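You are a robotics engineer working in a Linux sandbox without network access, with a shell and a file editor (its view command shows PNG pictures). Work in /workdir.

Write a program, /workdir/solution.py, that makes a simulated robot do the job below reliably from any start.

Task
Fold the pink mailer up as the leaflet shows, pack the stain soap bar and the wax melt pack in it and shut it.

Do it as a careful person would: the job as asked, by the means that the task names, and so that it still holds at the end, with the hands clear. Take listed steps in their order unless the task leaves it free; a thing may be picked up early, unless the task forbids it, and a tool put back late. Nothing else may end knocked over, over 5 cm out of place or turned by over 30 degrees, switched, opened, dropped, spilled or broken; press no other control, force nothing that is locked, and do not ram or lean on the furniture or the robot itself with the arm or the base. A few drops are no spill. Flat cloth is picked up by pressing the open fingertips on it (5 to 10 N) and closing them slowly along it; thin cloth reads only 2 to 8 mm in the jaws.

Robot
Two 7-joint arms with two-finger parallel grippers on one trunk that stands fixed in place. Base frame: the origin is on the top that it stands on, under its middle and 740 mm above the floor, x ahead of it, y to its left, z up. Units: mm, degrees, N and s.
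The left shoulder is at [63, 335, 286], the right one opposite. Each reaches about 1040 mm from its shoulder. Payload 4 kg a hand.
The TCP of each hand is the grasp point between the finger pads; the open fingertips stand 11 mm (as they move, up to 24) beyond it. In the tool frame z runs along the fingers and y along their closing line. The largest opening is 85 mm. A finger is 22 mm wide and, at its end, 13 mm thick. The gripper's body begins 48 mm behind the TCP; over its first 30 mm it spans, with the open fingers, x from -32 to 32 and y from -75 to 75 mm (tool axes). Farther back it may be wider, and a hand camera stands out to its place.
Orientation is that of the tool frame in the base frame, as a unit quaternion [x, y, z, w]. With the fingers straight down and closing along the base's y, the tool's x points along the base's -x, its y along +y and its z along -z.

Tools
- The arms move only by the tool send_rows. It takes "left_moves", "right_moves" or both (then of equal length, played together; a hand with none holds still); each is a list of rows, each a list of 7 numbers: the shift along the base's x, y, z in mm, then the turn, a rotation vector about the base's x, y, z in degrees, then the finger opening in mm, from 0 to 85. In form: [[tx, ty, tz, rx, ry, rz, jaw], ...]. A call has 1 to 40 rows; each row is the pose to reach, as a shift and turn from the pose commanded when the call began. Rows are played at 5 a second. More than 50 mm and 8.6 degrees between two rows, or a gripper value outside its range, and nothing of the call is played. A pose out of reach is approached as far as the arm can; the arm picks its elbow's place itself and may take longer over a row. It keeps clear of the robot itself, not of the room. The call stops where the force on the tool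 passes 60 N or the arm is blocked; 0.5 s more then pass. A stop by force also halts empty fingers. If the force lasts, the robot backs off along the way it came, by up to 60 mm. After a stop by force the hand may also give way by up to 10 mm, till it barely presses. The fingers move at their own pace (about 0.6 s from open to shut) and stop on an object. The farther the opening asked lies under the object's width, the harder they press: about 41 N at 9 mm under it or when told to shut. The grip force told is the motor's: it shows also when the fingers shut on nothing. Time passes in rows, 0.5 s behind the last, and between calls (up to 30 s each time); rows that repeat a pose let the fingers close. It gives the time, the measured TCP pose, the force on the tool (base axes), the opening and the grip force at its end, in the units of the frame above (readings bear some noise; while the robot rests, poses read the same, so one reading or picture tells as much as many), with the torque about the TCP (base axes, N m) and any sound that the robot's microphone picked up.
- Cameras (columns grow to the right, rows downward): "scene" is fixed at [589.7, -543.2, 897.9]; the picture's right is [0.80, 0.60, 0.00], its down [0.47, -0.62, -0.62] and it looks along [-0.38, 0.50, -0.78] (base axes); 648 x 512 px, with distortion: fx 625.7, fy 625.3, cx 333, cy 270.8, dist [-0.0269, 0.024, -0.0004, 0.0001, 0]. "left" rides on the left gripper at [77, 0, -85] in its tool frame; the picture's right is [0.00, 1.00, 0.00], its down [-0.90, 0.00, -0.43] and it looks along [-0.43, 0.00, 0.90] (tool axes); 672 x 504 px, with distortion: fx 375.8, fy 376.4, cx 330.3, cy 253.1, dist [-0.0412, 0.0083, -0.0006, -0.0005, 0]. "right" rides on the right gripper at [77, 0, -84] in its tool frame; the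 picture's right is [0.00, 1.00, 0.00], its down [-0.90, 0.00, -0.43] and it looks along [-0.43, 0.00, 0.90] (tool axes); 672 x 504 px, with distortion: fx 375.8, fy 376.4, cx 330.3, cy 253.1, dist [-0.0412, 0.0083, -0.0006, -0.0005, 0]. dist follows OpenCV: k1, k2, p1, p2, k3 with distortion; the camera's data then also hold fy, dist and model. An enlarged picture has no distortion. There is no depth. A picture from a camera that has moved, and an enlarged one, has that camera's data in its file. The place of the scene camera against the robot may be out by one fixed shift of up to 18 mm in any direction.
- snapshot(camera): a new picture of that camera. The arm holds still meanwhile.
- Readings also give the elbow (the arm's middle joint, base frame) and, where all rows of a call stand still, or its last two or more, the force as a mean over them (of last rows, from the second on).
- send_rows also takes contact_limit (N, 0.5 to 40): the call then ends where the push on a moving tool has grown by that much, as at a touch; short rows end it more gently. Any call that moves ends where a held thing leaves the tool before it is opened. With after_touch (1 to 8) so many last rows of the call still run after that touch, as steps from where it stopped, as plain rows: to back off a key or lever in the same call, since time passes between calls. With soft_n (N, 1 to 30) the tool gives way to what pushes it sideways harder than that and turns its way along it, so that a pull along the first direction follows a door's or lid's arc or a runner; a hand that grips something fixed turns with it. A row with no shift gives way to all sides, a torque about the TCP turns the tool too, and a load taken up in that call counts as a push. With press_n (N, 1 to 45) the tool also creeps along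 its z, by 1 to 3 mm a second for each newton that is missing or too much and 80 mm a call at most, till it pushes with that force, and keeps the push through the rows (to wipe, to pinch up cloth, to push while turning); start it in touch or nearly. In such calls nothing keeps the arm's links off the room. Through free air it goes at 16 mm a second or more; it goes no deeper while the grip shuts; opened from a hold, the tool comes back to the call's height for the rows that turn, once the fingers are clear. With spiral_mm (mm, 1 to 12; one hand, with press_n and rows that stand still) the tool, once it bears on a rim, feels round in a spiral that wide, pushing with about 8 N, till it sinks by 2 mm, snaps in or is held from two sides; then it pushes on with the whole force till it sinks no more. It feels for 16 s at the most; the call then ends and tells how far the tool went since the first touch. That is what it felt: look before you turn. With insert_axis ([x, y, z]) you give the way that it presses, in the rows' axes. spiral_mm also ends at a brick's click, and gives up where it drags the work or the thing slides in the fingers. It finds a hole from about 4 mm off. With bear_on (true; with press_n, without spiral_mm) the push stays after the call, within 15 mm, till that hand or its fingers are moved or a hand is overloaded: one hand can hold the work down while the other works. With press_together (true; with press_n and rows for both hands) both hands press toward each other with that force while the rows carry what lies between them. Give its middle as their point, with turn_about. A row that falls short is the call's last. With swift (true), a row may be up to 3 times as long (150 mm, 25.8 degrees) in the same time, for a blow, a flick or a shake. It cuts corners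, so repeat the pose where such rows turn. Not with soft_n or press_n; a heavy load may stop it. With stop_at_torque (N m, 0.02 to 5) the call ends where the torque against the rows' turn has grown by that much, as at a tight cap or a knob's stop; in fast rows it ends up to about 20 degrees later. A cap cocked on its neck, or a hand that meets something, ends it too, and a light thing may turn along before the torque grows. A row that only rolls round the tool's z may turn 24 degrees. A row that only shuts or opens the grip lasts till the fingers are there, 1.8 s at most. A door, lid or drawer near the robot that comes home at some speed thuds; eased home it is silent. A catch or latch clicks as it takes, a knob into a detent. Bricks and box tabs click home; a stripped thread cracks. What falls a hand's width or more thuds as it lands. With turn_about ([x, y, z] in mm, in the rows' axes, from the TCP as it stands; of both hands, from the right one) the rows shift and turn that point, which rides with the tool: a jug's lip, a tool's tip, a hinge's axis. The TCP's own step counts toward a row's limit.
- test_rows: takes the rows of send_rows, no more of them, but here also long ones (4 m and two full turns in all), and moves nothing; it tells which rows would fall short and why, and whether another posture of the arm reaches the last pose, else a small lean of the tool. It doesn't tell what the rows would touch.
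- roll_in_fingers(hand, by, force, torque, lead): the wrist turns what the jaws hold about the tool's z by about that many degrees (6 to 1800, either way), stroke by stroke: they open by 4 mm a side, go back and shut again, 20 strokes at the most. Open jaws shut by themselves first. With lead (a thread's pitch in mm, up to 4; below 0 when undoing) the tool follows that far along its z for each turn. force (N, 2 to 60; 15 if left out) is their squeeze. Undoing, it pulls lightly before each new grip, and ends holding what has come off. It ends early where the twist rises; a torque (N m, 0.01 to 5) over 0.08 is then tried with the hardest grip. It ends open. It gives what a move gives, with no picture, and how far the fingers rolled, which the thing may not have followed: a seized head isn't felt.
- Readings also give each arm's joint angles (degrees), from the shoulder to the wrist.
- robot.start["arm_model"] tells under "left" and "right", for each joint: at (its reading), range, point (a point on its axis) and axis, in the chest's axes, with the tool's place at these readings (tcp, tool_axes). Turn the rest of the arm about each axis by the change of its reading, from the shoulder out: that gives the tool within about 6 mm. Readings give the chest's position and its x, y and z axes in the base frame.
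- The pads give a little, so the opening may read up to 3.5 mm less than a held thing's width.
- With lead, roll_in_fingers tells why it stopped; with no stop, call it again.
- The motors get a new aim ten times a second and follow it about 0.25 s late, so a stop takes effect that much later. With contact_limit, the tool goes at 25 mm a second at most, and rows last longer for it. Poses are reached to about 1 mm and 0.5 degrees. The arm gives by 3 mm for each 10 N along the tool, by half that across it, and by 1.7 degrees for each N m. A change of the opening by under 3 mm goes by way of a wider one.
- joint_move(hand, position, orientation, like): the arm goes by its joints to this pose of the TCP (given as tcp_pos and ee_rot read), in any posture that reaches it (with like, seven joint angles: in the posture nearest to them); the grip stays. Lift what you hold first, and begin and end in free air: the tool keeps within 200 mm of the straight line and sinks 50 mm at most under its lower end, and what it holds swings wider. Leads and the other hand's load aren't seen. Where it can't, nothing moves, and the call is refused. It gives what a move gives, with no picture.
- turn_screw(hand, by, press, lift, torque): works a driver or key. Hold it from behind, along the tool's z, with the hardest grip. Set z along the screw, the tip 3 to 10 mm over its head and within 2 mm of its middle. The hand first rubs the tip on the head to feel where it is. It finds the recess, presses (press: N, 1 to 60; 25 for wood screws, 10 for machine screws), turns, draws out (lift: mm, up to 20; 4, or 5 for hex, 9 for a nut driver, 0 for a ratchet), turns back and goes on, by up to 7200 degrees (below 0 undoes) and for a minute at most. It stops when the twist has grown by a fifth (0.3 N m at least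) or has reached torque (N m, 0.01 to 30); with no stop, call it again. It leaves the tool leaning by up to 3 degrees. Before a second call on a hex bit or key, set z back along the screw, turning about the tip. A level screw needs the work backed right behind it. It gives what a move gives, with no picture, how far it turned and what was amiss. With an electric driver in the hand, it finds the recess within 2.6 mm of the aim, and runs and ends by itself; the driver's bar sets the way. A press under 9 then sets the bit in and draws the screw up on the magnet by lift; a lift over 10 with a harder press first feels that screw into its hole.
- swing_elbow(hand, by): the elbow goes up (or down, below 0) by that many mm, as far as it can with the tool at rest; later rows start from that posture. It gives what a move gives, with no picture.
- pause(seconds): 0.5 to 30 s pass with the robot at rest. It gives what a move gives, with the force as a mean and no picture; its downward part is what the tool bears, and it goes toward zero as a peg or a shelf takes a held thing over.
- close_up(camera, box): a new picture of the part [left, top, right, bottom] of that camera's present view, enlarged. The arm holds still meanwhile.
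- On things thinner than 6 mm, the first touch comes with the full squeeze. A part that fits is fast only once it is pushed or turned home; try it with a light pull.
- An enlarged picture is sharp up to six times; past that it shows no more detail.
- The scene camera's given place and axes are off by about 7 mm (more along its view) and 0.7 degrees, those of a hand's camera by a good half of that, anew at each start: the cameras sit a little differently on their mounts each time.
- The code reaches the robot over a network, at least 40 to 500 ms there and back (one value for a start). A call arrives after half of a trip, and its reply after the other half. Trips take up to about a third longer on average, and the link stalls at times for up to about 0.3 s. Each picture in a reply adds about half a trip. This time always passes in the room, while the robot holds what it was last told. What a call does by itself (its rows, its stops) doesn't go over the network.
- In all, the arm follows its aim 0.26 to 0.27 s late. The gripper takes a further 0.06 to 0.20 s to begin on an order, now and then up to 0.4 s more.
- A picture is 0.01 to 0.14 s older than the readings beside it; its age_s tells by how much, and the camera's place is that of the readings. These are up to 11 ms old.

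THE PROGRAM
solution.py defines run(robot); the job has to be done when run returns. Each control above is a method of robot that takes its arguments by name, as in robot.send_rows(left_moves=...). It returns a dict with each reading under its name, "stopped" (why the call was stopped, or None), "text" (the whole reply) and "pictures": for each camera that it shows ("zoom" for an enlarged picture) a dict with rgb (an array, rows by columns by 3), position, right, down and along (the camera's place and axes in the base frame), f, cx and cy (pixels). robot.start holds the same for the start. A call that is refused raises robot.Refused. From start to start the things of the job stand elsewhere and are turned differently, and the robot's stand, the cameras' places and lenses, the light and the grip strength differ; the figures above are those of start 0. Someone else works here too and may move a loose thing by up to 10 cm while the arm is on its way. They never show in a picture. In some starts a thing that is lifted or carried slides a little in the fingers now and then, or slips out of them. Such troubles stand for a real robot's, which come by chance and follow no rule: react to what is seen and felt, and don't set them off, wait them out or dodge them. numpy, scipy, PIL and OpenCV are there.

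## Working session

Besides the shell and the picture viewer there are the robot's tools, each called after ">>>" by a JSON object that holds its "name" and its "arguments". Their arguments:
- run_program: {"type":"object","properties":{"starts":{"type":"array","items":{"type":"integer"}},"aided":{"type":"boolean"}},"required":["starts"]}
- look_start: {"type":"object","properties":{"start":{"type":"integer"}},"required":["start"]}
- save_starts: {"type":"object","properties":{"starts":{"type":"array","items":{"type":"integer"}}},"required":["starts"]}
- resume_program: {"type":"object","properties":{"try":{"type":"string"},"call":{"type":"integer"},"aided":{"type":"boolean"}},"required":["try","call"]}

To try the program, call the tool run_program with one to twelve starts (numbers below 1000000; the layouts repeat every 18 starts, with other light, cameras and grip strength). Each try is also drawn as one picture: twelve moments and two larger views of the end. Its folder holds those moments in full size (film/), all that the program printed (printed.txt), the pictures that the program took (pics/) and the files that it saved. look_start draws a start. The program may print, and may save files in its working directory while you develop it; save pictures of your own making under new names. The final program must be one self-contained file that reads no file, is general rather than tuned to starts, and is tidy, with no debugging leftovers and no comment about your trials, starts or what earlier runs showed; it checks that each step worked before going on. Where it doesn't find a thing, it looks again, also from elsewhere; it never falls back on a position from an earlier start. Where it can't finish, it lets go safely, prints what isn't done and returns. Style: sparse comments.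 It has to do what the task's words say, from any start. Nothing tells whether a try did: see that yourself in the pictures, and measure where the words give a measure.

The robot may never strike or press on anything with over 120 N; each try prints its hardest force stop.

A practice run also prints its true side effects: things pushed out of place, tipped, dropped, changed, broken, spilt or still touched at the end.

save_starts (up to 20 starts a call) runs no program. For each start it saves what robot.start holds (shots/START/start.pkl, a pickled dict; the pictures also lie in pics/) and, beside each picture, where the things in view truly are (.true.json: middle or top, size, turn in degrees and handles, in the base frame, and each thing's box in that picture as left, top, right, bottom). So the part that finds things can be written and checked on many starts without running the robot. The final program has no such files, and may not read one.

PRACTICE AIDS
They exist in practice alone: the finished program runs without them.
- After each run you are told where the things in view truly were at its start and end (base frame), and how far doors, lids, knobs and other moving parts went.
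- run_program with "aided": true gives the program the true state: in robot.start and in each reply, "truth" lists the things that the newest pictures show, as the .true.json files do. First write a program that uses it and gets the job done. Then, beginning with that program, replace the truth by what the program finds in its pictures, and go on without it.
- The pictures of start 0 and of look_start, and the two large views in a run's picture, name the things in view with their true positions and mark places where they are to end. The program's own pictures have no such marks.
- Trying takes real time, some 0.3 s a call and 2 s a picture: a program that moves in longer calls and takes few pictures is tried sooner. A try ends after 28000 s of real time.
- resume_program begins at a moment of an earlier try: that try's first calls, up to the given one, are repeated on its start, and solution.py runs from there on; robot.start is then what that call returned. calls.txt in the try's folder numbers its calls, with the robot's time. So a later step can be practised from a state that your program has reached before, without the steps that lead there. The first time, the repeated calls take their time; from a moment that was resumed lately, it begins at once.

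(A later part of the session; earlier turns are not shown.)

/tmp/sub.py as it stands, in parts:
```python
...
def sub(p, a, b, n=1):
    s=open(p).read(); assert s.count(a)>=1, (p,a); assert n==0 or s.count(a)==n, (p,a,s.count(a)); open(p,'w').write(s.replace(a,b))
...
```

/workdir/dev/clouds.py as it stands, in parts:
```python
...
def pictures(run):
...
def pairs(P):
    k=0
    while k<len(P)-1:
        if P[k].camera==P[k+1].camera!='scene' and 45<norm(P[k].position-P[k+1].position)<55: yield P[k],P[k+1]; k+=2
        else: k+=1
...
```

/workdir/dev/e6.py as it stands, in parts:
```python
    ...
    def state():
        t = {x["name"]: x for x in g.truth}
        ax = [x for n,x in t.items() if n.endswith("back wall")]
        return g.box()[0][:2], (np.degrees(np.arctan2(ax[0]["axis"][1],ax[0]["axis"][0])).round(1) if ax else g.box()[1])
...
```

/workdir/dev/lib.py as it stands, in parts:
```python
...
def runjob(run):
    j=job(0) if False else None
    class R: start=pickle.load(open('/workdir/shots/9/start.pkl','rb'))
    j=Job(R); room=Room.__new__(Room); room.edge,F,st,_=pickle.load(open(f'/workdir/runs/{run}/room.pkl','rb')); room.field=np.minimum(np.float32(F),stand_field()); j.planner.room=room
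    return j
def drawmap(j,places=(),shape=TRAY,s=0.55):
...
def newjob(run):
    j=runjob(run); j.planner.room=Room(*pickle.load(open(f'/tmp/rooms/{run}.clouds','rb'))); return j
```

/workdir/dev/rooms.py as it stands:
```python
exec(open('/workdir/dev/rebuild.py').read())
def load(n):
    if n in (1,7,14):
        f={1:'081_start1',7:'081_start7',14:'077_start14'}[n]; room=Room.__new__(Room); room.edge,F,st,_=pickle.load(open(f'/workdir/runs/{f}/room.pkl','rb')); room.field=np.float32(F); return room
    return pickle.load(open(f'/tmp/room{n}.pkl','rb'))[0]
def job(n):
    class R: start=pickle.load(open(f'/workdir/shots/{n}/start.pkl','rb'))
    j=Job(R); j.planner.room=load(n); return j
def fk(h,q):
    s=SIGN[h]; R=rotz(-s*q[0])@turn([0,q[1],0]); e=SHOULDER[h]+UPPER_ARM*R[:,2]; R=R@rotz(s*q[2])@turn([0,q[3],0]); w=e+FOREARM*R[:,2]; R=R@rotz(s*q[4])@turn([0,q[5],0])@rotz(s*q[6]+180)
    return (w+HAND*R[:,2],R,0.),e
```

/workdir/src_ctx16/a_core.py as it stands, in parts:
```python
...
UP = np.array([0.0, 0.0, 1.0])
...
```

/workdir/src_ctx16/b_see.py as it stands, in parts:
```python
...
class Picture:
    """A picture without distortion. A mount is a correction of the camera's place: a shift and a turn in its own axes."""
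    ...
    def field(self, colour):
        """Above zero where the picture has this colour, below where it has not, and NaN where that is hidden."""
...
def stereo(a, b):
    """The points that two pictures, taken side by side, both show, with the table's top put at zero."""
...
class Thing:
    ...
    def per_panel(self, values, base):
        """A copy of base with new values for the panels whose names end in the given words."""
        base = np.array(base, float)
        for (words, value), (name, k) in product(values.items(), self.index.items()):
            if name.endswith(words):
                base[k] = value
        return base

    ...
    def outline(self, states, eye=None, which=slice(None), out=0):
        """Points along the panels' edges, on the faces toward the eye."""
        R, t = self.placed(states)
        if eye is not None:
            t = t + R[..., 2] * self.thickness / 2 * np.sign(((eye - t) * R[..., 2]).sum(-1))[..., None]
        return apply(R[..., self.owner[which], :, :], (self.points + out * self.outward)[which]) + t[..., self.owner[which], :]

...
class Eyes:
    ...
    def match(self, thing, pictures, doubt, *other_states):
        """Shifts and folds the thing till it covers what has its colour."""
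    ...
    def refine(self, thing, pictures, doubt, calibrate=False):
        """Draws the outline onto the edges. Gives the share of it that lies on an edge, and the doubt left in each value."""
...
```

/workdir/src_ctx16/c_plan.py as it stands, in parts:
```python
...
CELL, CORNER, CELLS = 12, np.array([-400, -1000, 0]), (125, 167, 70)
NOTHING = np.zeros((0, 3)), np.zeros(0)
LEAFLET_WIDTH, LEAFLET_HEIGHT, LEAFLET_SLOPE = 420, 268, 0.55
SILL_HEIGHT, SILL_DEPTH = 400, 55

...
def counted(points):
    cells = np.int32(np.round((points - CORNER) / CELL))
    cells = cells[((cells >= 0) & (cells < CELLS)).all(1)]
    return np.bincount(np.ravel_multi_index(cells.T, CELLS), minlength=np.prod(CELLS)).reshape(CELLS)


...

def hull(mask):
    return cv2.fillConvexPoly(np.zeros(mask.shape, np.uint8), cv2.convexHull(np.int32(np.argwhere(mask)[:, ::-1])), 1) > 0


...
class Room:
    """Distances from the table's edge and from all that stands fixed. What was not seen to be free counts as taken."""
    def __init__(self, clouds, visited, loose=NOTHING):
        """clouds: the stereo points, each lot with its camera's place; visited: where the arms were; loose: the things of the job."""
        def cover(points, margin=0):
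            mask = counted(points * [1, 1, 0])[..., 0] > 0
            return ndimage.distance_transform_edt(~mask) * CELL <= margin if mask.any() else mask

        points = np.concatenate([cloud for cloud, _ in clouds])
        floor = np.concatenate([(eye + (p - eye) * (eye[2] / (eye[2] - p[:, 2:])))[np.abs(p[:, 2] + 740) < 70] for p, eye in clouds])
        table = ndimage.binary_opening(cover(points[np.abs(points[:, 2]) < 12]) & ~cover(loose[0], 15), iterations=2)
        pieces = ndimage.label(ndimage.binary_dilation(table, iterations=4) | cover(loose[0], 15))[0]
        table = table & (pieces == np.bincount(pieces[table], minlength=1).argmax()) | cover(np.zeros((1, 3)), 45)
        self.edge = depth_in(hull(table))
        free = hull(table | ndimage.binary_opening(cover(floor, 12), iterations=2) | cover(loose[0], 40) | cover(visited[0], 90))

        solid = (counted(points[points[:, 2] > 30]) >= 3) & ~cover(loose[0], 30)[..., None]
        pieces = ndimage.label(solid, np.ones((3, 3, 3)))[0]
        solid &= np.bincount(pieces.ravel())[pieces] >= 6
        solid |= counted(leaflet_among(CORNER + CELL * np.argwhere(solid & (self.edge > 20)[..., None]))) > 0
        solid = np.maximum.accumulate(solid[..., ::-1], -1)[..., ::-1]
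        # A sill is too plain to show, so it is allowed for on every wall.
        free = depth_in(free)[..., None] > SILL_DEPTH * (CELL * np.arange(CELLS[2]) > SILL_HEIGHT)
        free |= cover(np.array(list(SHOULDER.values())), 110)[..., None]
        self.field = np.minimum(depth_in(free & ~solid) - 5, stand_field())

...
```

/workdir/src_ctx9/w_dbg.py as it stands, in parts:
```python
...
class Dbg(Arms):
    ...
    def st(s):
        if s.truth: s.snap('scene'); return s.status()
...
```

View /workdir/runs/089_start53/film.png

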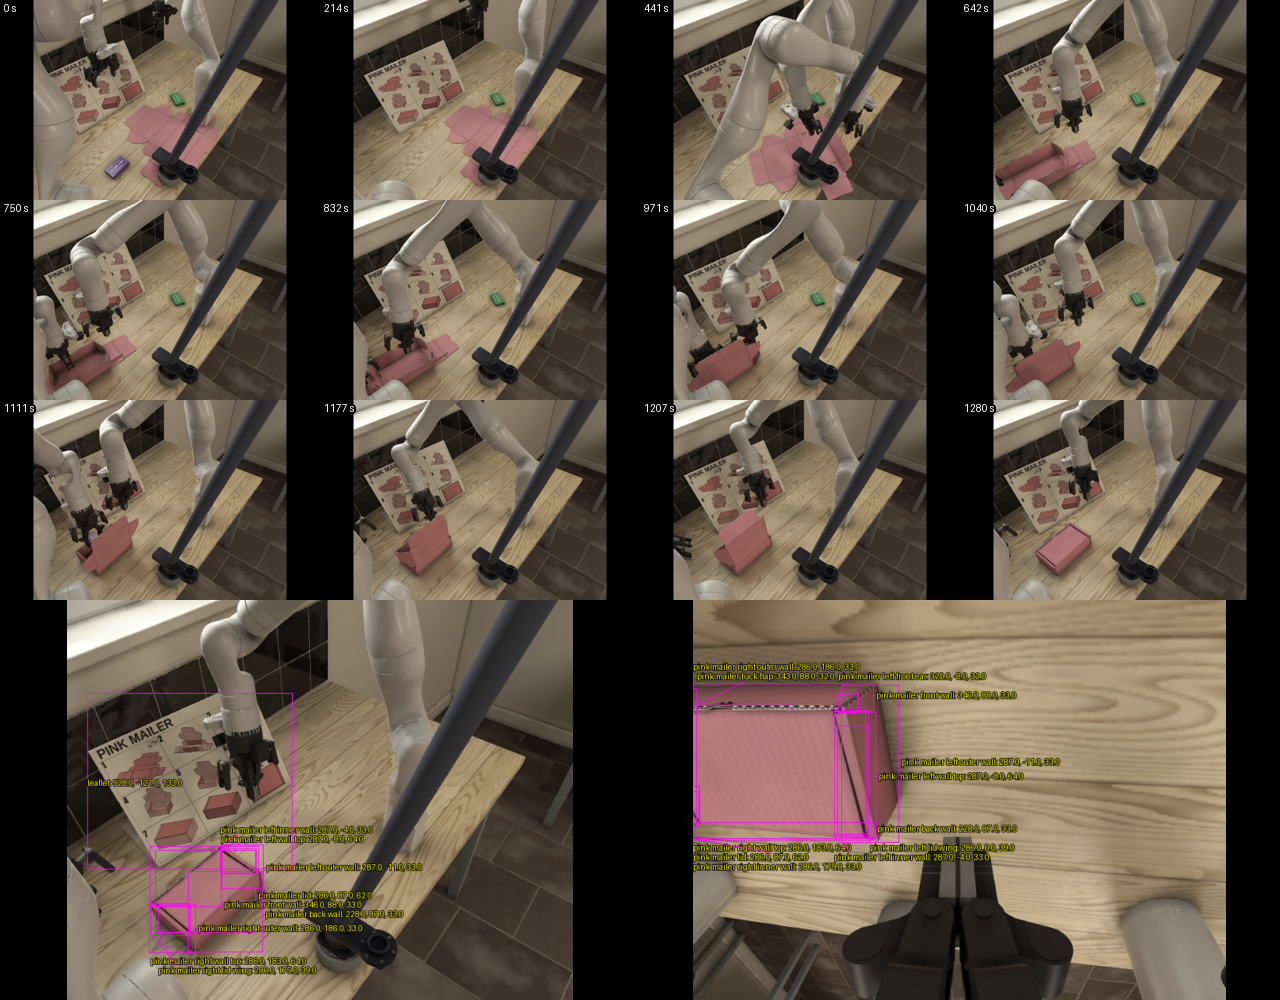

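```bash
cd /workdir && cat dev/clouds.py | head -30; ls runs/089_start53/pics | grep png | head -40 | tr '\n' ' '; cat > /tmp/t.py <<'E'
exec(open('/workdir/dev/lib.py').read())
import glob
j=runjob('089_start53')
im=drawmap(j,[(501,364,69)],{"front":90},0.5)
fs=sorted(glob.glob('/workdir/runs/089_start53/pics/*_left.png'))[:7]
ps=[cv2.resize(cv2.imread(f),(400,300)) for f in fs[::2]]
cv2.imwrite('/tmp/strip.png',np.hstack([im,np.vstack([np.hstack(ps[:2]),np.hstack(ps[2:4])])]))
print(fs)
E
python3 /tmp/t.py
```

```text
"""Rebuilds the survey's pictures of a run: pictures(run) -> list of (camera, shot, bodies), visited."""
import re,glob,json,pickle,os,sys
exec(open('/workdir/src/a_core.py').read()); exec(open('/workdir/src/b_see.py').read()); exec(open('/workdir/src/c_plan.py').read())
def elbow_of(h,q): return SHOULDER[h]+UPPER_ARM*(rotz(SIGN[h]*-q[0]) @ turn(vec(0,q[1],0)))[:,2]
def pictures(run):
    D=f'/workdir/runs/{run}'; n=int(run.split('start')[1]); S=pickle.load(open(f'/workdir/shots/{n%18}/start.pkl','rb'))
    calls=[l.split() for l in open(D+'/calls.txt')]; snaps=[int(c[0]) for c in calls if c[-1]=='snapshot']; times={int(c[0]):float(c[1]) for c in calls}
    files=[f for f in sorted(glob.glob(D+'/pics/*.png')) if '/000_' not in f]; ev=[]
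    for l in open(D+'/log.txt'):
        if l.startswith('PLAN'): break
        m=re.match(r'#(\d+) t(\d+) ([lr]) .*q\[([^]]*)\]',l); e=re.match(r'\s+elbow ([lr]) t(\d+) \[([^]]*)\]',l)
        if m: ev.append((float(m[2]),m[3],eval(m[4]))); last=int(m[1])
        if e: ev.append((float(e[2]),e[1],eval(e[3])))
    def body(q): return joined(*[arm_balls(h,pose_at(h,q[h],40),elbow_of(h,q[h])) for h in HANDS])
    q0={h:np.array(S[h+'_joint angles'],float) for h in HANDS}; out=[]
    for c,f in zip(snaps,files):
        if c>last+1: break
        q=dict(q0)
        for t,h,a in ev:
            if t<=times[c]+0.2: q['left' if h=='l' else 'right']=np.array(a,float)
        shot=json.load(open(f[:-3]+'json')); shot['rgb']=cv2.imread(f)[...,::-1].copy(); cam=f.split('_')[-1][:-4]
        out.append(Picture(cam,shot,joined(STAND,body(q))))
    return out, body(q0)
def pairs(P):
    k=0
    while k<len(P)-1:
        if P[k].camera==P[k+1].camera!='scene' and 45<norm(P[k].position-P[k+1].position)<55: yield P[k],P[k+1]; k+=2
        else: k+=1
def loose(run):
    st=pickle.load(open(f'/workdir/runs/{run}/room.pkl','rb'))[2]
000_left.png 000_right.png 000_scene.png 001_left.png 004_left.png 005_right.png 008_right.png 009_scene.png 012_left.png 014_left.png 019_right.png 021_right.png 022_scene.png 030_left.png 032_left.png 035_right.png 037_right.png 038_scene.png 041_left.png 043_left.png 048_left.png 050_left.png 057_left.png 059_left.png 068_right.png 071_right.png 076_right.png 078_right.png 083_right.png 085_right.png 092_left.png 094_left.png 105_left.png 106_scene.png 118_left.png 119_right.png 120_scene.png 129_left.png 130_right.png 131_scene.png ['/workdir/runs/089_start53/pics/000_left.png', '/workdir/runs/089_start53/pics/001_left.png', '/workdir/runs/089_start53/pics/004_left.png',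 '/workdir/runs/089_start53/pics/012_left.png', '/workdir/runs/089_start53/pics/014_left.png', '/workdir/runs/089_start53/pics/030_left.png', '/workdir/runs/089_start53/pics/032_left.png']
```

View /tmp/strip.png

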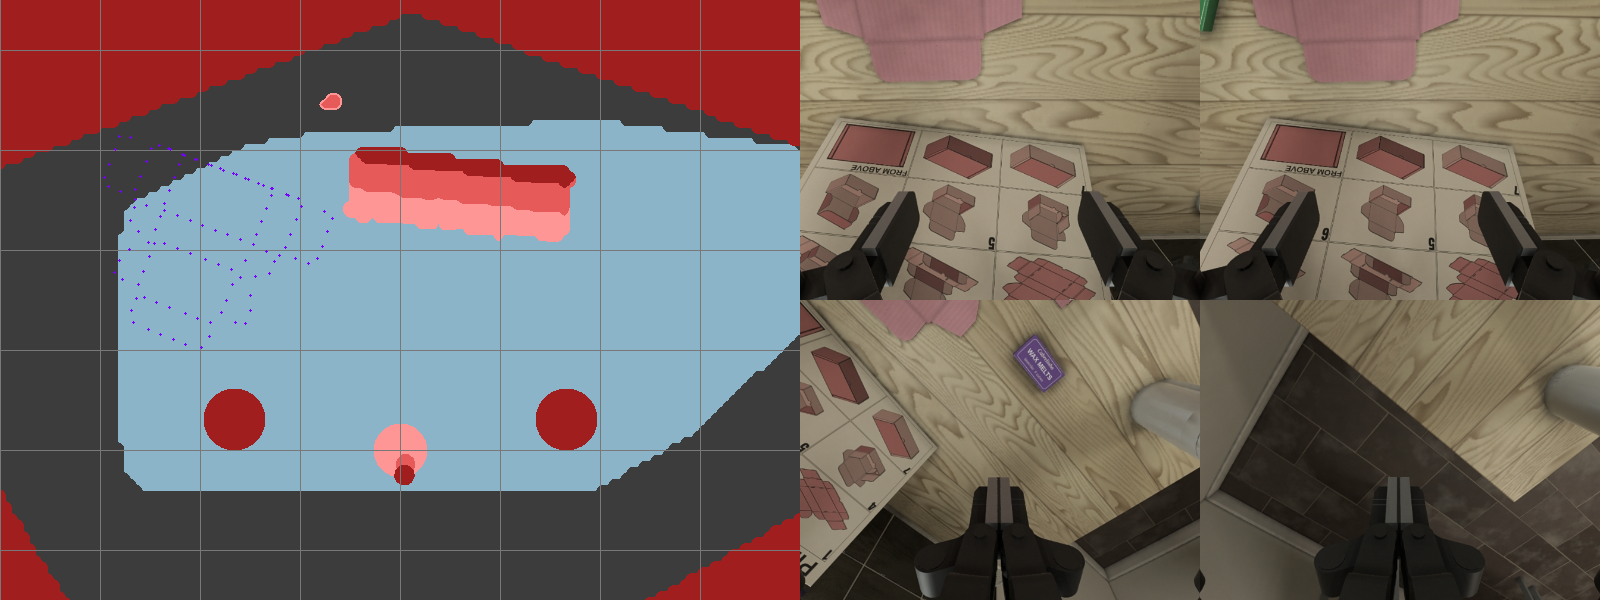

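```bash
cd /workdir && sed -n 30,60p dev/clouds.py; cat dev/rebuild.py; grep -n "def stereo" -A48 src/b_see.py; python3 - <<'E'
import glob,json,pickle
for n in range(18):
    seen={}
    for f in glob.glob(f'/workdir/shots/*/pics/*.true.json')+glob.glob('/workdir/shots/*/*.true.json'):
        k=int(f.split('/')[3])
        if k%18!=n: continue
        d=json.load(open(f)); d=d if isinstance(d,list) else d.get('things',d)
        for t in d:
            if 'pink' not in t['name'] and t['name'] not in('stain soap bar','wax melt pack'): seen[t['name']]=[round(x) for x in t.get('centre',t.get('top',[0]))]
    print(n,seen)
E
```

```text
    st=pickle.load(open(f'/workdir/runs/{run}/room.pkl','rb'))[2]
    T=[Thing("pink mailer", "pink", mailer_panels(), 3),block("stain soap bar", "green", 85, 50, 19), block("wax melt pack", "purple", 90, 50, 20)]
    return joined(*[t.balls(s) for t,s in zip(T,st)])
"""Rebuilds a Job offline from a run's room.pkl and state_NNN.pkl."""
import sys, os, pickle, glob
_src=open('/workdir/solution.py').read(); os.makedirs('/tmp/re',exist_ok=True); os.chdir('/tmp/re'); exec(_src)
def rebuild(run, call):
    D=glob.glob(f'/workdir/runs/{run}')[0]
    class R: start=pickle.load(open('/workdir/shots/9/start.pkl','rb'))
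    j=Job(R); room=Room.__new__(Room); room.edge,f,_,_=pickle.load(open(D+'/room.pkl','rb')); room.field=np.float32(f); j.planner.room=room
    d=pickle.load(open(f'{D}/state_{call:03d}.pkl','rb')); j.stations,j.swept=d['stations'],d['swept']
    for t,s in zip(j.planner.things,d['states']): t.state=s
    j.arms.state=dict(j.arms.state)
    for h in HANDS: put(j,h,d['aim'][h])
    return j
def put(j,h,pose):
    j.arms.aim[h]=pose; j.arms.state.update({h+'_tcp_pos':pose[0],h+'_ee_rot':Rotation.from_matrix(pose[1]).as_quat(),h+'_grip_width':pose[2],h+'_joint angles':posture(h,pose),h+'_elbow':elbow_at(h, posture(h, pose))})
52:def stereo(a, b):
53-    """The points that two pictures, taken side by side, both show, with the table's top put at zero."""
54-    shift = b.position - a.position
55-    across = shift / norm(shift)
56-    down = np.cross(a.axes[2], across)
57-    axes = np.array([across, down / norm(down), np.cross(across, down) / norm(down)])
58-    lens, size = np.array([[376, 0, 464], [0, 376, 252], [0, 0, 1.0]]), (800, 504)
59-    greys, usable = [], []
60-    for picture in (a, b):
61-        warp = lens @ axes @ np.linalg.inv(picture.lens @ picture.axes)
62-        greys.append(cv2.warpPerspective(cv2.GaussianBlur(cv2.cvtColor(picture.rgb, cv2.COLOR_RGB2GRAY), (0, 0), 0.8), warp, size))
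63-        usable.append(cv2.erode(cv2.warpPerspective(np.uint8(~picture.robot), warp, size), np.ones((11, 11))) > 0)
64-    matcher = cv2.StereoSGBM_create(0, 128, 7, 400, 3200, 1, 15, 20, 150, 1)
65-    disparity = matcher.compute(*greys) / 16
66-    grain = cv2.blur(np.abs(cv2.Sobel(greys[0], cv2.CV_32F, 1, 0)), (7, 7))
67-    row, column = 2 * np.array(np.nonzero(((disparity > 5) & usable[0] & (grain > 6))[::2, ::2]))
68-    d = disparity[row, column]
69-    points = a.position + vec(column, row, 1) @ np.linalg.inv(lens).T @ axes * (376 * norm(shift) / d)[:, None]
70-    good, grey, level = usable[1][row, np.maximum(column - d, 0).astype(int)], greys[0][row, column], np.abs(points[:, 2]) < 25
71-    points[:, 2] -= np.median(np.r_[np.zeros(300), points[good & level, 2]])
72-    # The matching carries the table's top on into dark tiles.
73-    good &= ~level | (grey > 0.35 * np.percentile(greys[0][usable[0]], 85))
74-    high = points[:, 2] > 25
75-    good[high] &= gap((points[high, None], np.zeros(1)), a.robot_body) > 25
76-    return points[good]
77-
78-
79-def sample(image, pixels):
80-    return cv2.remap(image, np.float32(pixels), None, cv2.INTER_LINEAR, borderValue=np.nan)
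81-
82-
83-class Thing:
84-    """Hinged panels on the table. Its state is x, y, yaw and then the angle of each panel but the first.
85-
86-    A panel is (name, parent, a point of its hinge, the hinge's axis, its outline when all lie flat).
87-    """
88-
89-    def __init__(self, name, colour, panels, thickness):
90-        self.name, self.colour, self.panels, self.thickness = name, colour, panels, thickness
91-        self.index = {panel[0]: k + 2 for k, panel in enumerate(panels)}
92-        self.state = np.zeros(len(panels) + 2)
93-        points, outward, owner = [], [], []
94-        for k, panel in enumerate(panels):
95-            corners = vec(*np.transpose(panel[4]), 0)
96-            way = np.sign(cv2.contourArea(np.float32(panel[4]), True))
97-            for a, b in zip(corners, np.roll(corners, -1, 0)):
98-                shares = np.linspace(0, 1, int(norm(b - a) / 7) + 2)[:-1]
99-                points += [a + (b - a) * t for t in shares]
100-                outward += [np.cross(b - a, UP) * way / norm(b - a) * (t > 0) for t in shares]
0 {}
1 {'leaflet': [537, -120, 133]}
2 {}
3 {}
4 {}
5 {}
6 {'leaflet': [583, -130, 133]}
7 {'leaflet': [435, 266, 133], 'pen pot': [530, 750, 49]}
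8 {}
9 {}
10 {}
11 {'leaflet': [300, 555, 133]}
12 {}
13 {}
14 {'leaflet': [302, 579, 133]}
15 {'pen pot': [-280, -800, 49]}
16 {}
17 {'leaflet': [528, -122, 133]}
```

```bash
cd /workdir && cat > /tmp/t.py <<'E'
import glob,cv2,numpy as np
fs=sorted(glob.glob('/workdir/runs/089_start53/pics/*_left.png'))
print([f[-12:-9] for f in fs])
sel=[f for f in fs if 41<=int(f[-12:-9])<=260][:20]
ps=[cv2.putText(cv2.resize(cv2.imread(f),(300,225)),f[-12:-9],(5,20),0,0.7,(255,255,255),2) for f in sel]
while len(ps)%5: ps.append(0*ps[0])
cv2.imwrite('/tmp/strip.png',np.vstack([np.hstack(ps[k:k+5]) for k in range(0,len(ps),5)]))
E
python3 /tmp/t.py; grep -n "######\|park" runs/089_start53/log.txt | head -12
```

```text
['000', '001', '004', '012', '014', '030', '032', '041', '043', '048', '050', '057', '059', '092', '094', '105', '118', '129', '142', '155', '165', '175', '182', '194', '202', '207', '220', '226', '237', '241', '251', '265', '271', '275', '284', '288', '297', '310', '319', '333', '339', '343', '352', '356', '365', '368', '371', '374', '381', '387', '391', '400', '404', '413', '436', '444', '450', '460', '471', '490', '521', '532', '546', '551', '556', '561', '564', '576', '584', '593', '602', '610', '613', '621', '632', '642', '653', '669', '672', '682', '706']
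52:###### clear stain soap bar 72
53:###### clear wax melt pack 72
68:###### raise_front [] 87
158:###### raise_back [] 168
182:###### square_walls [] 193
217:###### turn_ears ['right'] 237
252:###### turn_ears ['left'] 282
272:###### first_side ['left'] 305
313:###### first_side ['left'] 353
386:###### second_side ['right'] 442
457:###### place_tray ['bend'] 516
468:###### pack stain soap bar 534
```

View /tmp/strip.png

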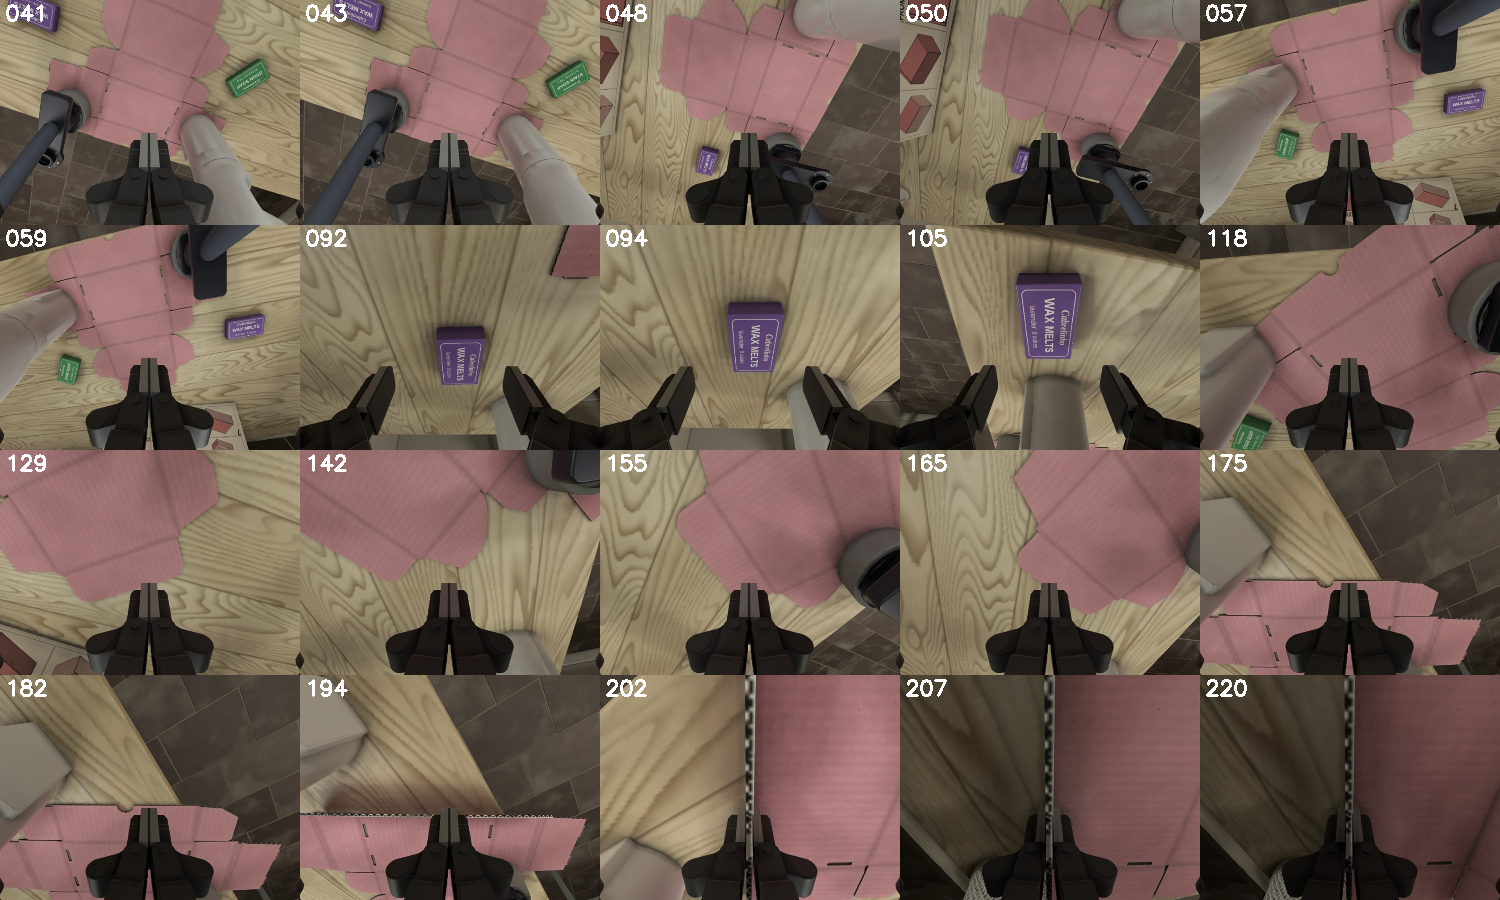

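```bash
cd /workdir && cat > /tmp/mk.py <<'E'
import sys
exec(open('/workdir/dev/clouds.py').read())
for run in sys.argv[1:]:
    P,visited=pictures(run)
    clouds=[(NOTHING[0],UP)]+[(stereo(a,b),a.position) for a,b in pairs(P)]
    pickle.dump((clouds,visited,loose(run)),open(f'/tmp/rooms/{run}.clouds','wb')); print(run,len(clouds))
E
export OMP_NUM_THREADS=1; python3 /tmp/mk.py 089_start53 089_start55 089_start61 089_start42 089_start36 & python3 /tmp/mk.py 089_start47 089_start50 089_start38 089_start41; wait
cat > dev/seen.py <<'E'
import sys
exec(open('/workdir/dev/lib.py').read())
def seenmap(run):
    clouds,visited,loose=pickle.load(open(f'/tmp/rooms/{run}.clouds','rb')); room=Room(clouds,visited,loose)
    def cover(points, margin=0):
        mask = counted(points * [1, 1, 0])[..., 0] > 0
        return ndimage.distance_transform_edt(~mask) * CELL <= margin if mask.any() else mask
    points = np.concatenate([cloud for cloud, _ in clouds])
    floor = np.concatenate([(eye + (p - eye) * (eye[2] / (eye[2] - p[:, 2:])))[np.abs(p[:, 2] + 740) < 70] for p, eye in clouds])
    im=np.full(CELLS[:2]+(3,),60,np.uint8)
    im[room.field[...,4]<0]=(120,120,255); im[room.field[...,25]<0]=(30,30,160)
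    im[(room.edge>0)&(room.field[...,4]>0)]=(120,110,90)
    im[ndimage.binary_opening(cover(points[np.abs(points[:,2])<12]),iterations=2)]=(200,180,140)
    im[ndimage.binary_opening(cover(floor,12),iterations=2)]=(60,160,60)
    im[cover(loose[0],10)]=(200,120,255)
    im=cv2.resize(im[::-1,::-1],None,fx=3,fy=3,interpolation=0); cv2.putText(im,run,(5,15),0,0.5,(255,255,255)); return im
ims=[seenmap(r) for r in sys.argv[1:]]
while len(ims)%3: ims.append(0*ims[0])
cv2.imwrite('/tmp/strip.png',np.vstack([np.hstack(ims[k:k+3]) for k in range(0,len(ims),3)]))
E
python3 dev/seen.py 089_start{53,55,61,42,47,50,36,38,41}
```

```text
089_start47 13
089_start50 13
089_start38 13
089_start41 13
089_start53 13
089_start55 13
089_start61 13
089_start42 13
089_start36 13
```

View /tmp/strip.png

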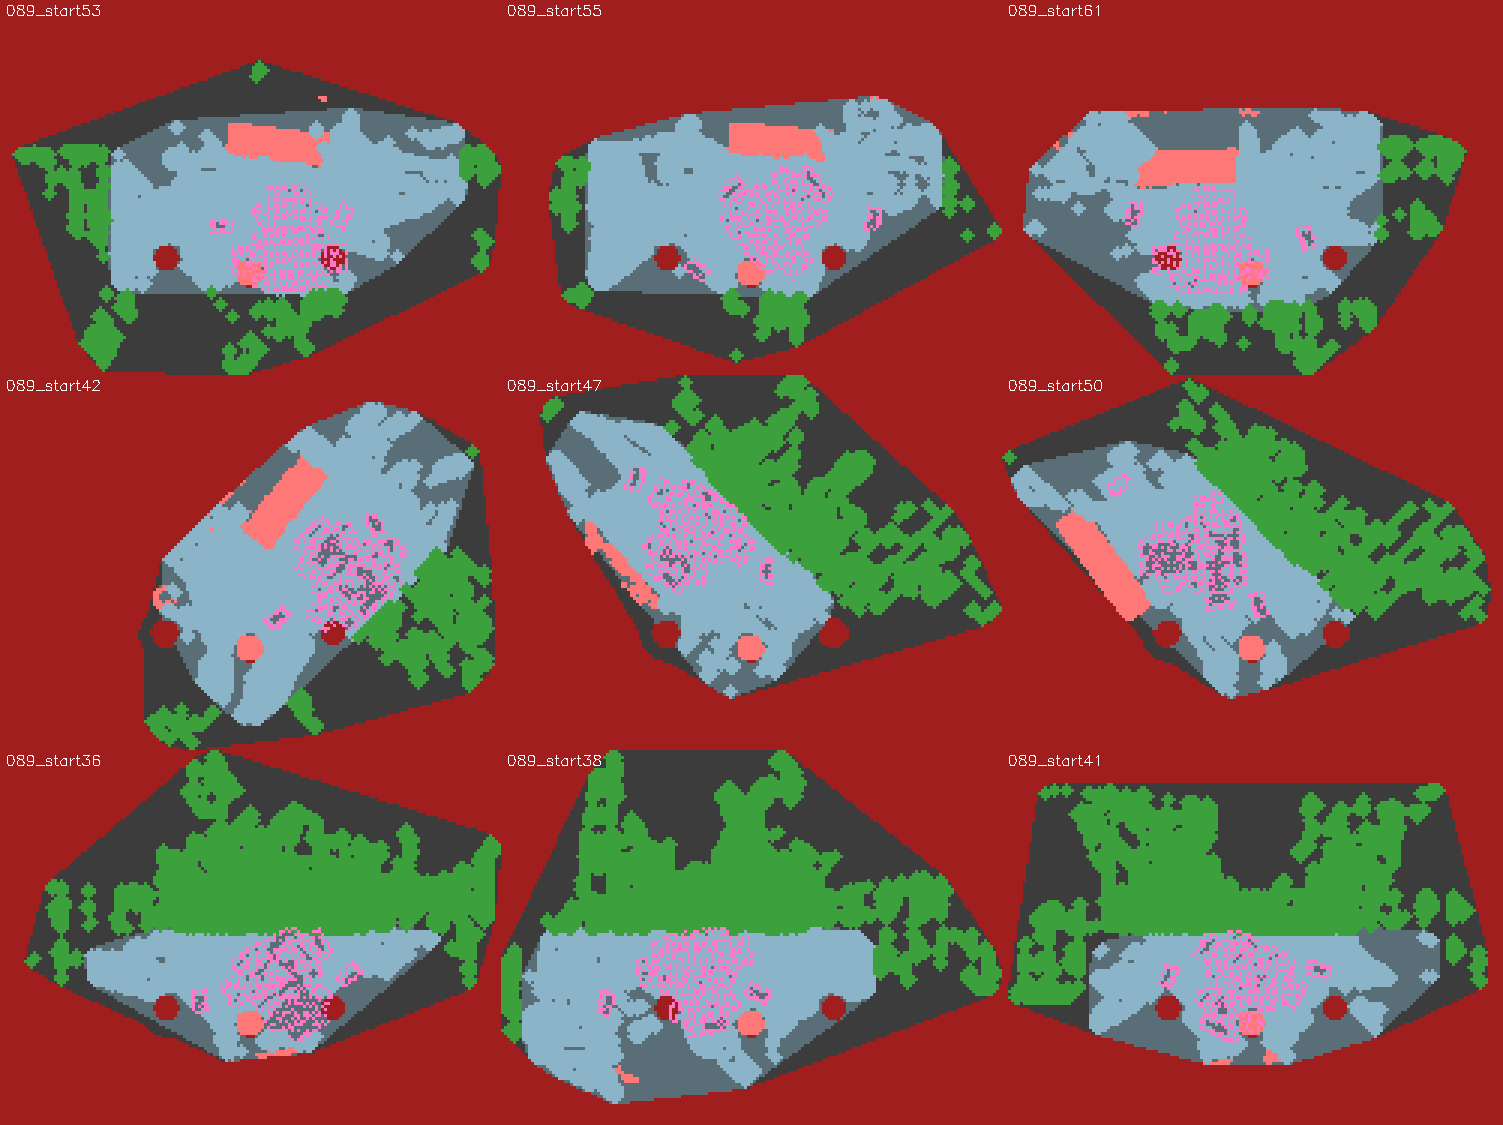

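```bash
cd /workdir && sed -n 272,330p runs/089_start53/log.txt | cut -c1-150 | grep -v "^#3[0-2]" ; python3 - <<'E'
import cv2,numpy as np
cv2.imwrite('/tmp/strip.png',np.vstack([cv2.imread(f'/workdir/runs/089_start53/fit_{n}_pink.jpg') for n in (337,346)]))
E
```

```text
###### first_side ['left'] 305
  == #311 pink [284,226,432] q0.98 s0.6 err[-1.1,0.9] 0.2 tilt0 F=87/89
  == #315 pink [285,212,438] q0.98 s0.6 err[-1.1,4.0] 1.0 tilt0 
  == #324 pink [290,210,437] q0.99 s0.5 err[-1.6,-0.0] -0.0 tilt0 F=73/73
  == #328 pink [290,210,437] q0.97 s0.5 err[-1.3,0.3] 0.1 tilt0 
   route r True spare 65 36 57 rows 6 top 117 cpu 0.8
#330 t716 r tip[-46,-2,14] e[0.0,0.2,-1.1] F[-0.2,0.7,0.2] w0.1 q[58,45,-1,97,-21,31,-54] 
#331 t718 r tip[-45,-1,4] e[0.8,0.1,9.7] F[-6.9,1.9,17.6] w0.1 q[58,46,-1,98,-22,29,-54] 
#332 t719 r tip[-45,-1,4] e[0.8,0.3,9.5] F[-11.3,3.4,31.3] w0.1 q[58,46,-1,98,-22,29,-53] 
#333 t721 r tip[-45,-1,4] e[3.7,-2.4,-0.1] F[-7.5,0.7,34.2] w0.1 q[58,46,-2,99,-22,27,-53] 
#334 t722 l tip[189,-25,120] e[-0.1,-0.6,0.1] F[-0.5,0.5,-0.1] w0.0 q[-13,22,2,115,-4,56,31] 
  == #337 pink [285,213,435] q0.61 s0.7 err[0.8,5.9] -1.8 tilt0 
  == #337 pink [285,213,435] q0.61 s0.7 err[0.5,5.7] -1.7 tilt0 F=71/73 B=79/66 rfe=64/70 rbe=70 lfe=66/68 lbe=70/67
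  == #337 pink [285,213,435] q0.61 s0.7 err[0.7,6.1] -1.8 tilt0 
  == #340 pink [285,213,435] q0.60 s0.7 err[0.1,5.5] -1.7 tilt0 
  == #340 pink [285,213,435] q0.62 s0.7 err[0.0,5.8] -1.7 tilt0 F=71/73 B=77/66 rfe=69/70 rbe=68 lfe=66/68 lbe=68/67
  == #340 pink [285,213,435] q0.62 s0.7 err[0.1,5.6] -1.7 tilt0 
  == #343 pink [285,213,435] q0.62 s0.7 err[0.2,5.6] -1.7 tilt0 
  == #343 pink [285,213,435] q0.62 s0.7 err[0.1,5.9] -1.8 tilt0 F=71/73 B=77/66 rfe=68/70 rbe=71 lfe=68/68 lbe=71/67
  == #343 pink [284,213,435] q0.62 s0.7 err[0.2,6.2] -1.8 tilt0 
  == #346 pink [285,213,435] q0.61 s0.7 err[0.3,5.5] -1.7 tilt0 
  == #346 pink [285,213,436] q0.61 s0.7 err[0.2,5.4] -1.7 tilt0 F=71/73 B=76/66 rfe=69/70 rbe=68 lfe=66/68 lbe=69/67
  == #346 pink [285,214,435] q0.61 s0.7 err[0.3,6.1] -1.8 tilt0 
LETGO 346 the pink mailer was not recognised ['first_side', 'crease', 'look']
#347 t734 l tip[188,-25,120] e[-0.0,0.1,0.0] F[0.4,-0.0,-0.9] w0.0 q[-13,22,2,115,-4,56,31] 
#348 t736 l tip[194,-31,159] e[-0.0,0.4,0.1] F[-0.0,0.1,0.0] w0.0 q[-13,19,3,110,-4,63,30] 
#349 t737 r tip[-45,-2,4] e[0.1,0.0,0.0] F[-6.3,0.2,34.9] w0.1 q[58,46,-2,99,-22,27,-53] 
#350 t739 r tip[-55,-4,75] e[-4.9,2.5,-21.3] F[0.5,0.1,-0.2] w0.1 q[59,37,1,98,-20,37,-56] 
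  == #353 pink [290,208,437] q0.95 s0.6 err[0.4,-0.7] -0.1 tilt0 F=74/73 B=66/66 ro=1
###### first_side ['left'] 353
#354 t743 r tip[-134,17,152] e[0.7,-0.3,1.6] F[0.6,-0.8,-0.5] w0.1 q[72,27,9,98,-5,56,-73] 
#355 t747 l tip[30,-75,16] e[-0.4,-1.0,-0.2] F[0.5,-0.4,0.5] w70.5 q[10,34,-12,128,20,20,64] 
#356 t750 l tip[30,-59,12] e[0.1,-2.6,2.3] F[1.0,-1.3,4.3] w3.3 q[10,32,-12,131,20,18,63] F=90 B=66
  == #359 pink [290,207,438] q0.99 s0.6 err[-1.5,2.5] 1.0 tilt0 F=88/90
#360 t752 l tip[30,-59,12] e[-0.9,-1.2,2.0] F[-1.2,-1.3,5.3] w3.3 q[11,32,-12,131,20,19,62] 
  == #363 pink [288,208,439] q0.99 s0.6 err[-1.5,3.2] 0.7 tilt0 
#364 t755 r tip[-184,0,17] e[-0.1,-1.1,2.1] F[0.1,0.4,-0.2] w0.1 q[53,35,-2,119,-20,23,-47] 
#365 t757 r tip[-184,0,3] e[-0.1,-0.6,10.0] F[-5.1,2.9,21.4] w0.1 q[53,37,-3,120,-21,19,-46] 
#366 t758 r tip[-184,0,3] e[-0.1,-0.5,9.7] F[-8.7,2.9,34.8] w0.1 q[53,37,-3,120,-21,19,-46] 
#367 t760 r tip[-184,0,3] e[6.1,-2.1,-0.1] F[-1.1,1.3,36.9] w0.1 q[52,37,-3,121,-22,17,-46] 
#368 t762 l tip[30,-59,25] e[-0.8,-0.7,2.0] F[-0.1,-0.3,-0.2] w85.1 q[10,32,-12,131,20,18,63] F=73
#369 t764 l tip[30,-58,113] e[-0.6,-0.4,-0.0] F[-0.4,-0.3,0.0] w85.1 q[2,19,-22,126,12,37,70] 
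  == #372 pink [292,208,438] q0.99 s0.5 err[-1.2,0.0] -0.4 tilt0 F=73/73
#373 t769 l tip[189,-27,120] e[0.5,-0.8,0.1] F[-0.6,-0.6,0.0] w0.0 q[-12,22,2,114,-4,56,30] 
  == #376 pink [291,208,438] q0.98 s0.5 err[-1.0,0.3] -0.3 tilt0 
#377 t772 r tip[-183,0,29] e[-5.4,1.3,-17.8] F[0.7,-0.7,-0.2] w0.1 q[54,34,-1,119,-20,24,-47] 
   route r True spare 66 36 62 rows 6 top 118 cpu 0.7
```

View /tmp/strip.png

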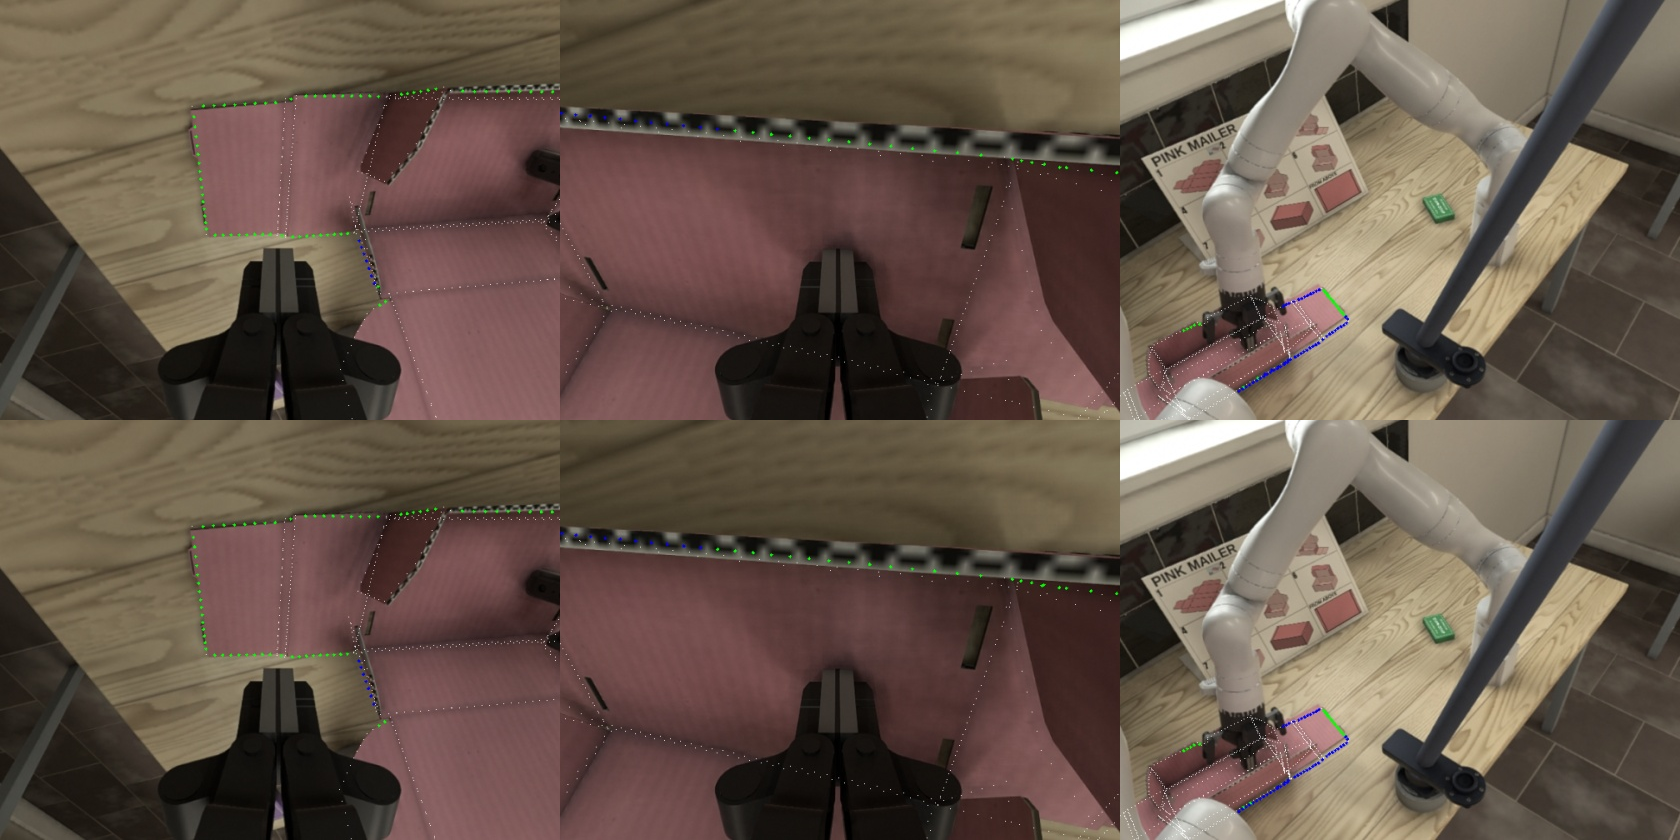

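```bash
cd /workdir && python3 - <<'E'
exec(open('/workdir/dev/sub.py').read())
sub(C,'''def hull(mask):
    return cv2.fillConvexPoly(np.zeros(mask.shape, np.uint8), cv2.convexHull(np.int32(np.argwhere(mask)[:, ::-1])), 1) > 0
''','''def hull(mask, outline=cv2.convexHull):
    return cv2.fillConvexPoly(np.zeros(mask.shape, np.uint8), np.int32(outline(np.int32(np.argwhere(mask)[:, ::-1]))), 1) > 0


def without_specks(mask, least):
    pieces = ndimage.label(mask, np.ones([3] * mask.ndim))[0]
    return mask & (np.bincount(pieces.ravel())[pieces] >= least)
''')
sub(C,'''        table = ndimage.binary_opening(cover(points[np.abs''','''        floor = without_specks(ndimage.binary_opening(cover(floor, 12), iterations=2), 70)
        table = ndimage.binary_opening(cover(points[np.abs''')
sub(C,"free = hull(table | ndimage.binary_opening(cover(floor, 12), iterations=2) | cover","free = hull(table | floor | cover")
sub(C,'''        solid = (counted(points[points[:, 2] > 30]) >= 3) & ~cover(loose[0], 30)[..., None]
        pieces = ndimage.label(solid, np.ones((3, 3, 3)))[0]
        solid &= np.bincount(pieces.ravel())[pieces] >= 6
''','''        solid = without_specks((counted(points[points[:, 2] > 30]) >= 3) & ~cover(loose[0], 30)[..., None], 6)
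''')
sub(C,'''        solid = np.maximum.accumulate(''','''        # Something may stand on a corner of the table that was not seen.
        corners = hull(table, lambda cells: cv2.boxPoints(cv2.minAreaRect(cells))) & (self.edge < 0) & ~floor & ~cover(loose[0], 120)
        solid[..., CLUTTER_HEIGHT // CELL] |= ndimage.binary_opening(corners, iterations=2)
        solid = np.maximum.accumulate(''')
sub(C,"SILL_HEIGHT, SILL_DEPTH = 400, 55","SILL_HEIGHT, SILL_DEPTH, CLUTTER_HEIGHT = 400, 55, 120")
E
./b.sh a b c d e w; sed -i 's/im\[ndimage.binary_opening(cover(floor,12),iterations=2)\]/im[without_specks(ndimage.binary_opening(cover(floor,12),iterations=2),70)]/' dev/seen.py; python3 dev/seen.py 089_start{53,55,61,42,47,50,36,38,41}; grep -n "class Eyes" -A200 src/b_see.py | grep -n "def " ; cat > /tmp/t2.py <<'E'
exec(open('/workdir/dev/lib.py').read())
j=runjob('089_start53'); st,doubt,mounts,ps=pickle.load(open('/workdir/runs/089_start53/bad_337.pkl','rb')); j.eyes.mounts=mounts
P=[]
for d in ps:
    p=Picture.__new__(Picture); vars(p).update(d); p.fields={}; P.append(p)
m=j.mailer; before=st.copy(); before[:3]=290,210,437; before[m.index['back']]=66
doubt=m.per_panel({'front':3,'back':3},np.r_[8,8,3,0*st[3:]])
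for sel in ((0,1,2),(0,2)):
    m.state=before.copy(); Q=[P[k] for k in sel]; j.eyes.match(m,Q,doubt,before); print(sel,j.eyes.refine(m,Q,doubt)[0],m.state[:3].round(1),m['front'],m['back'])
E
python3 /tmp/t2.py
```

```text
4:185-    def __init__(self):
7:188-    def mount(self, picture):
10:191-    def spot(self, thing, pictures):
25:206-    def match(self, thing, pictures, doubt, *other_states):
33:214-        def cost(states):
42:223-    def shows(self, picture, thing):
48:229-    def edges(self, thing, picture, reach):
71:252-    def refine(self, thing, pictures, doubt, calibrate=False):
(0, 1, 2) 0.6067415730337079 [284.5 213.4 435.3] 70.57862969356974 65.57774497695779
(0, 2) 0.9440993788819876 [290.5 211.9 437.4] 74.130163540899 67.16476033366905
```

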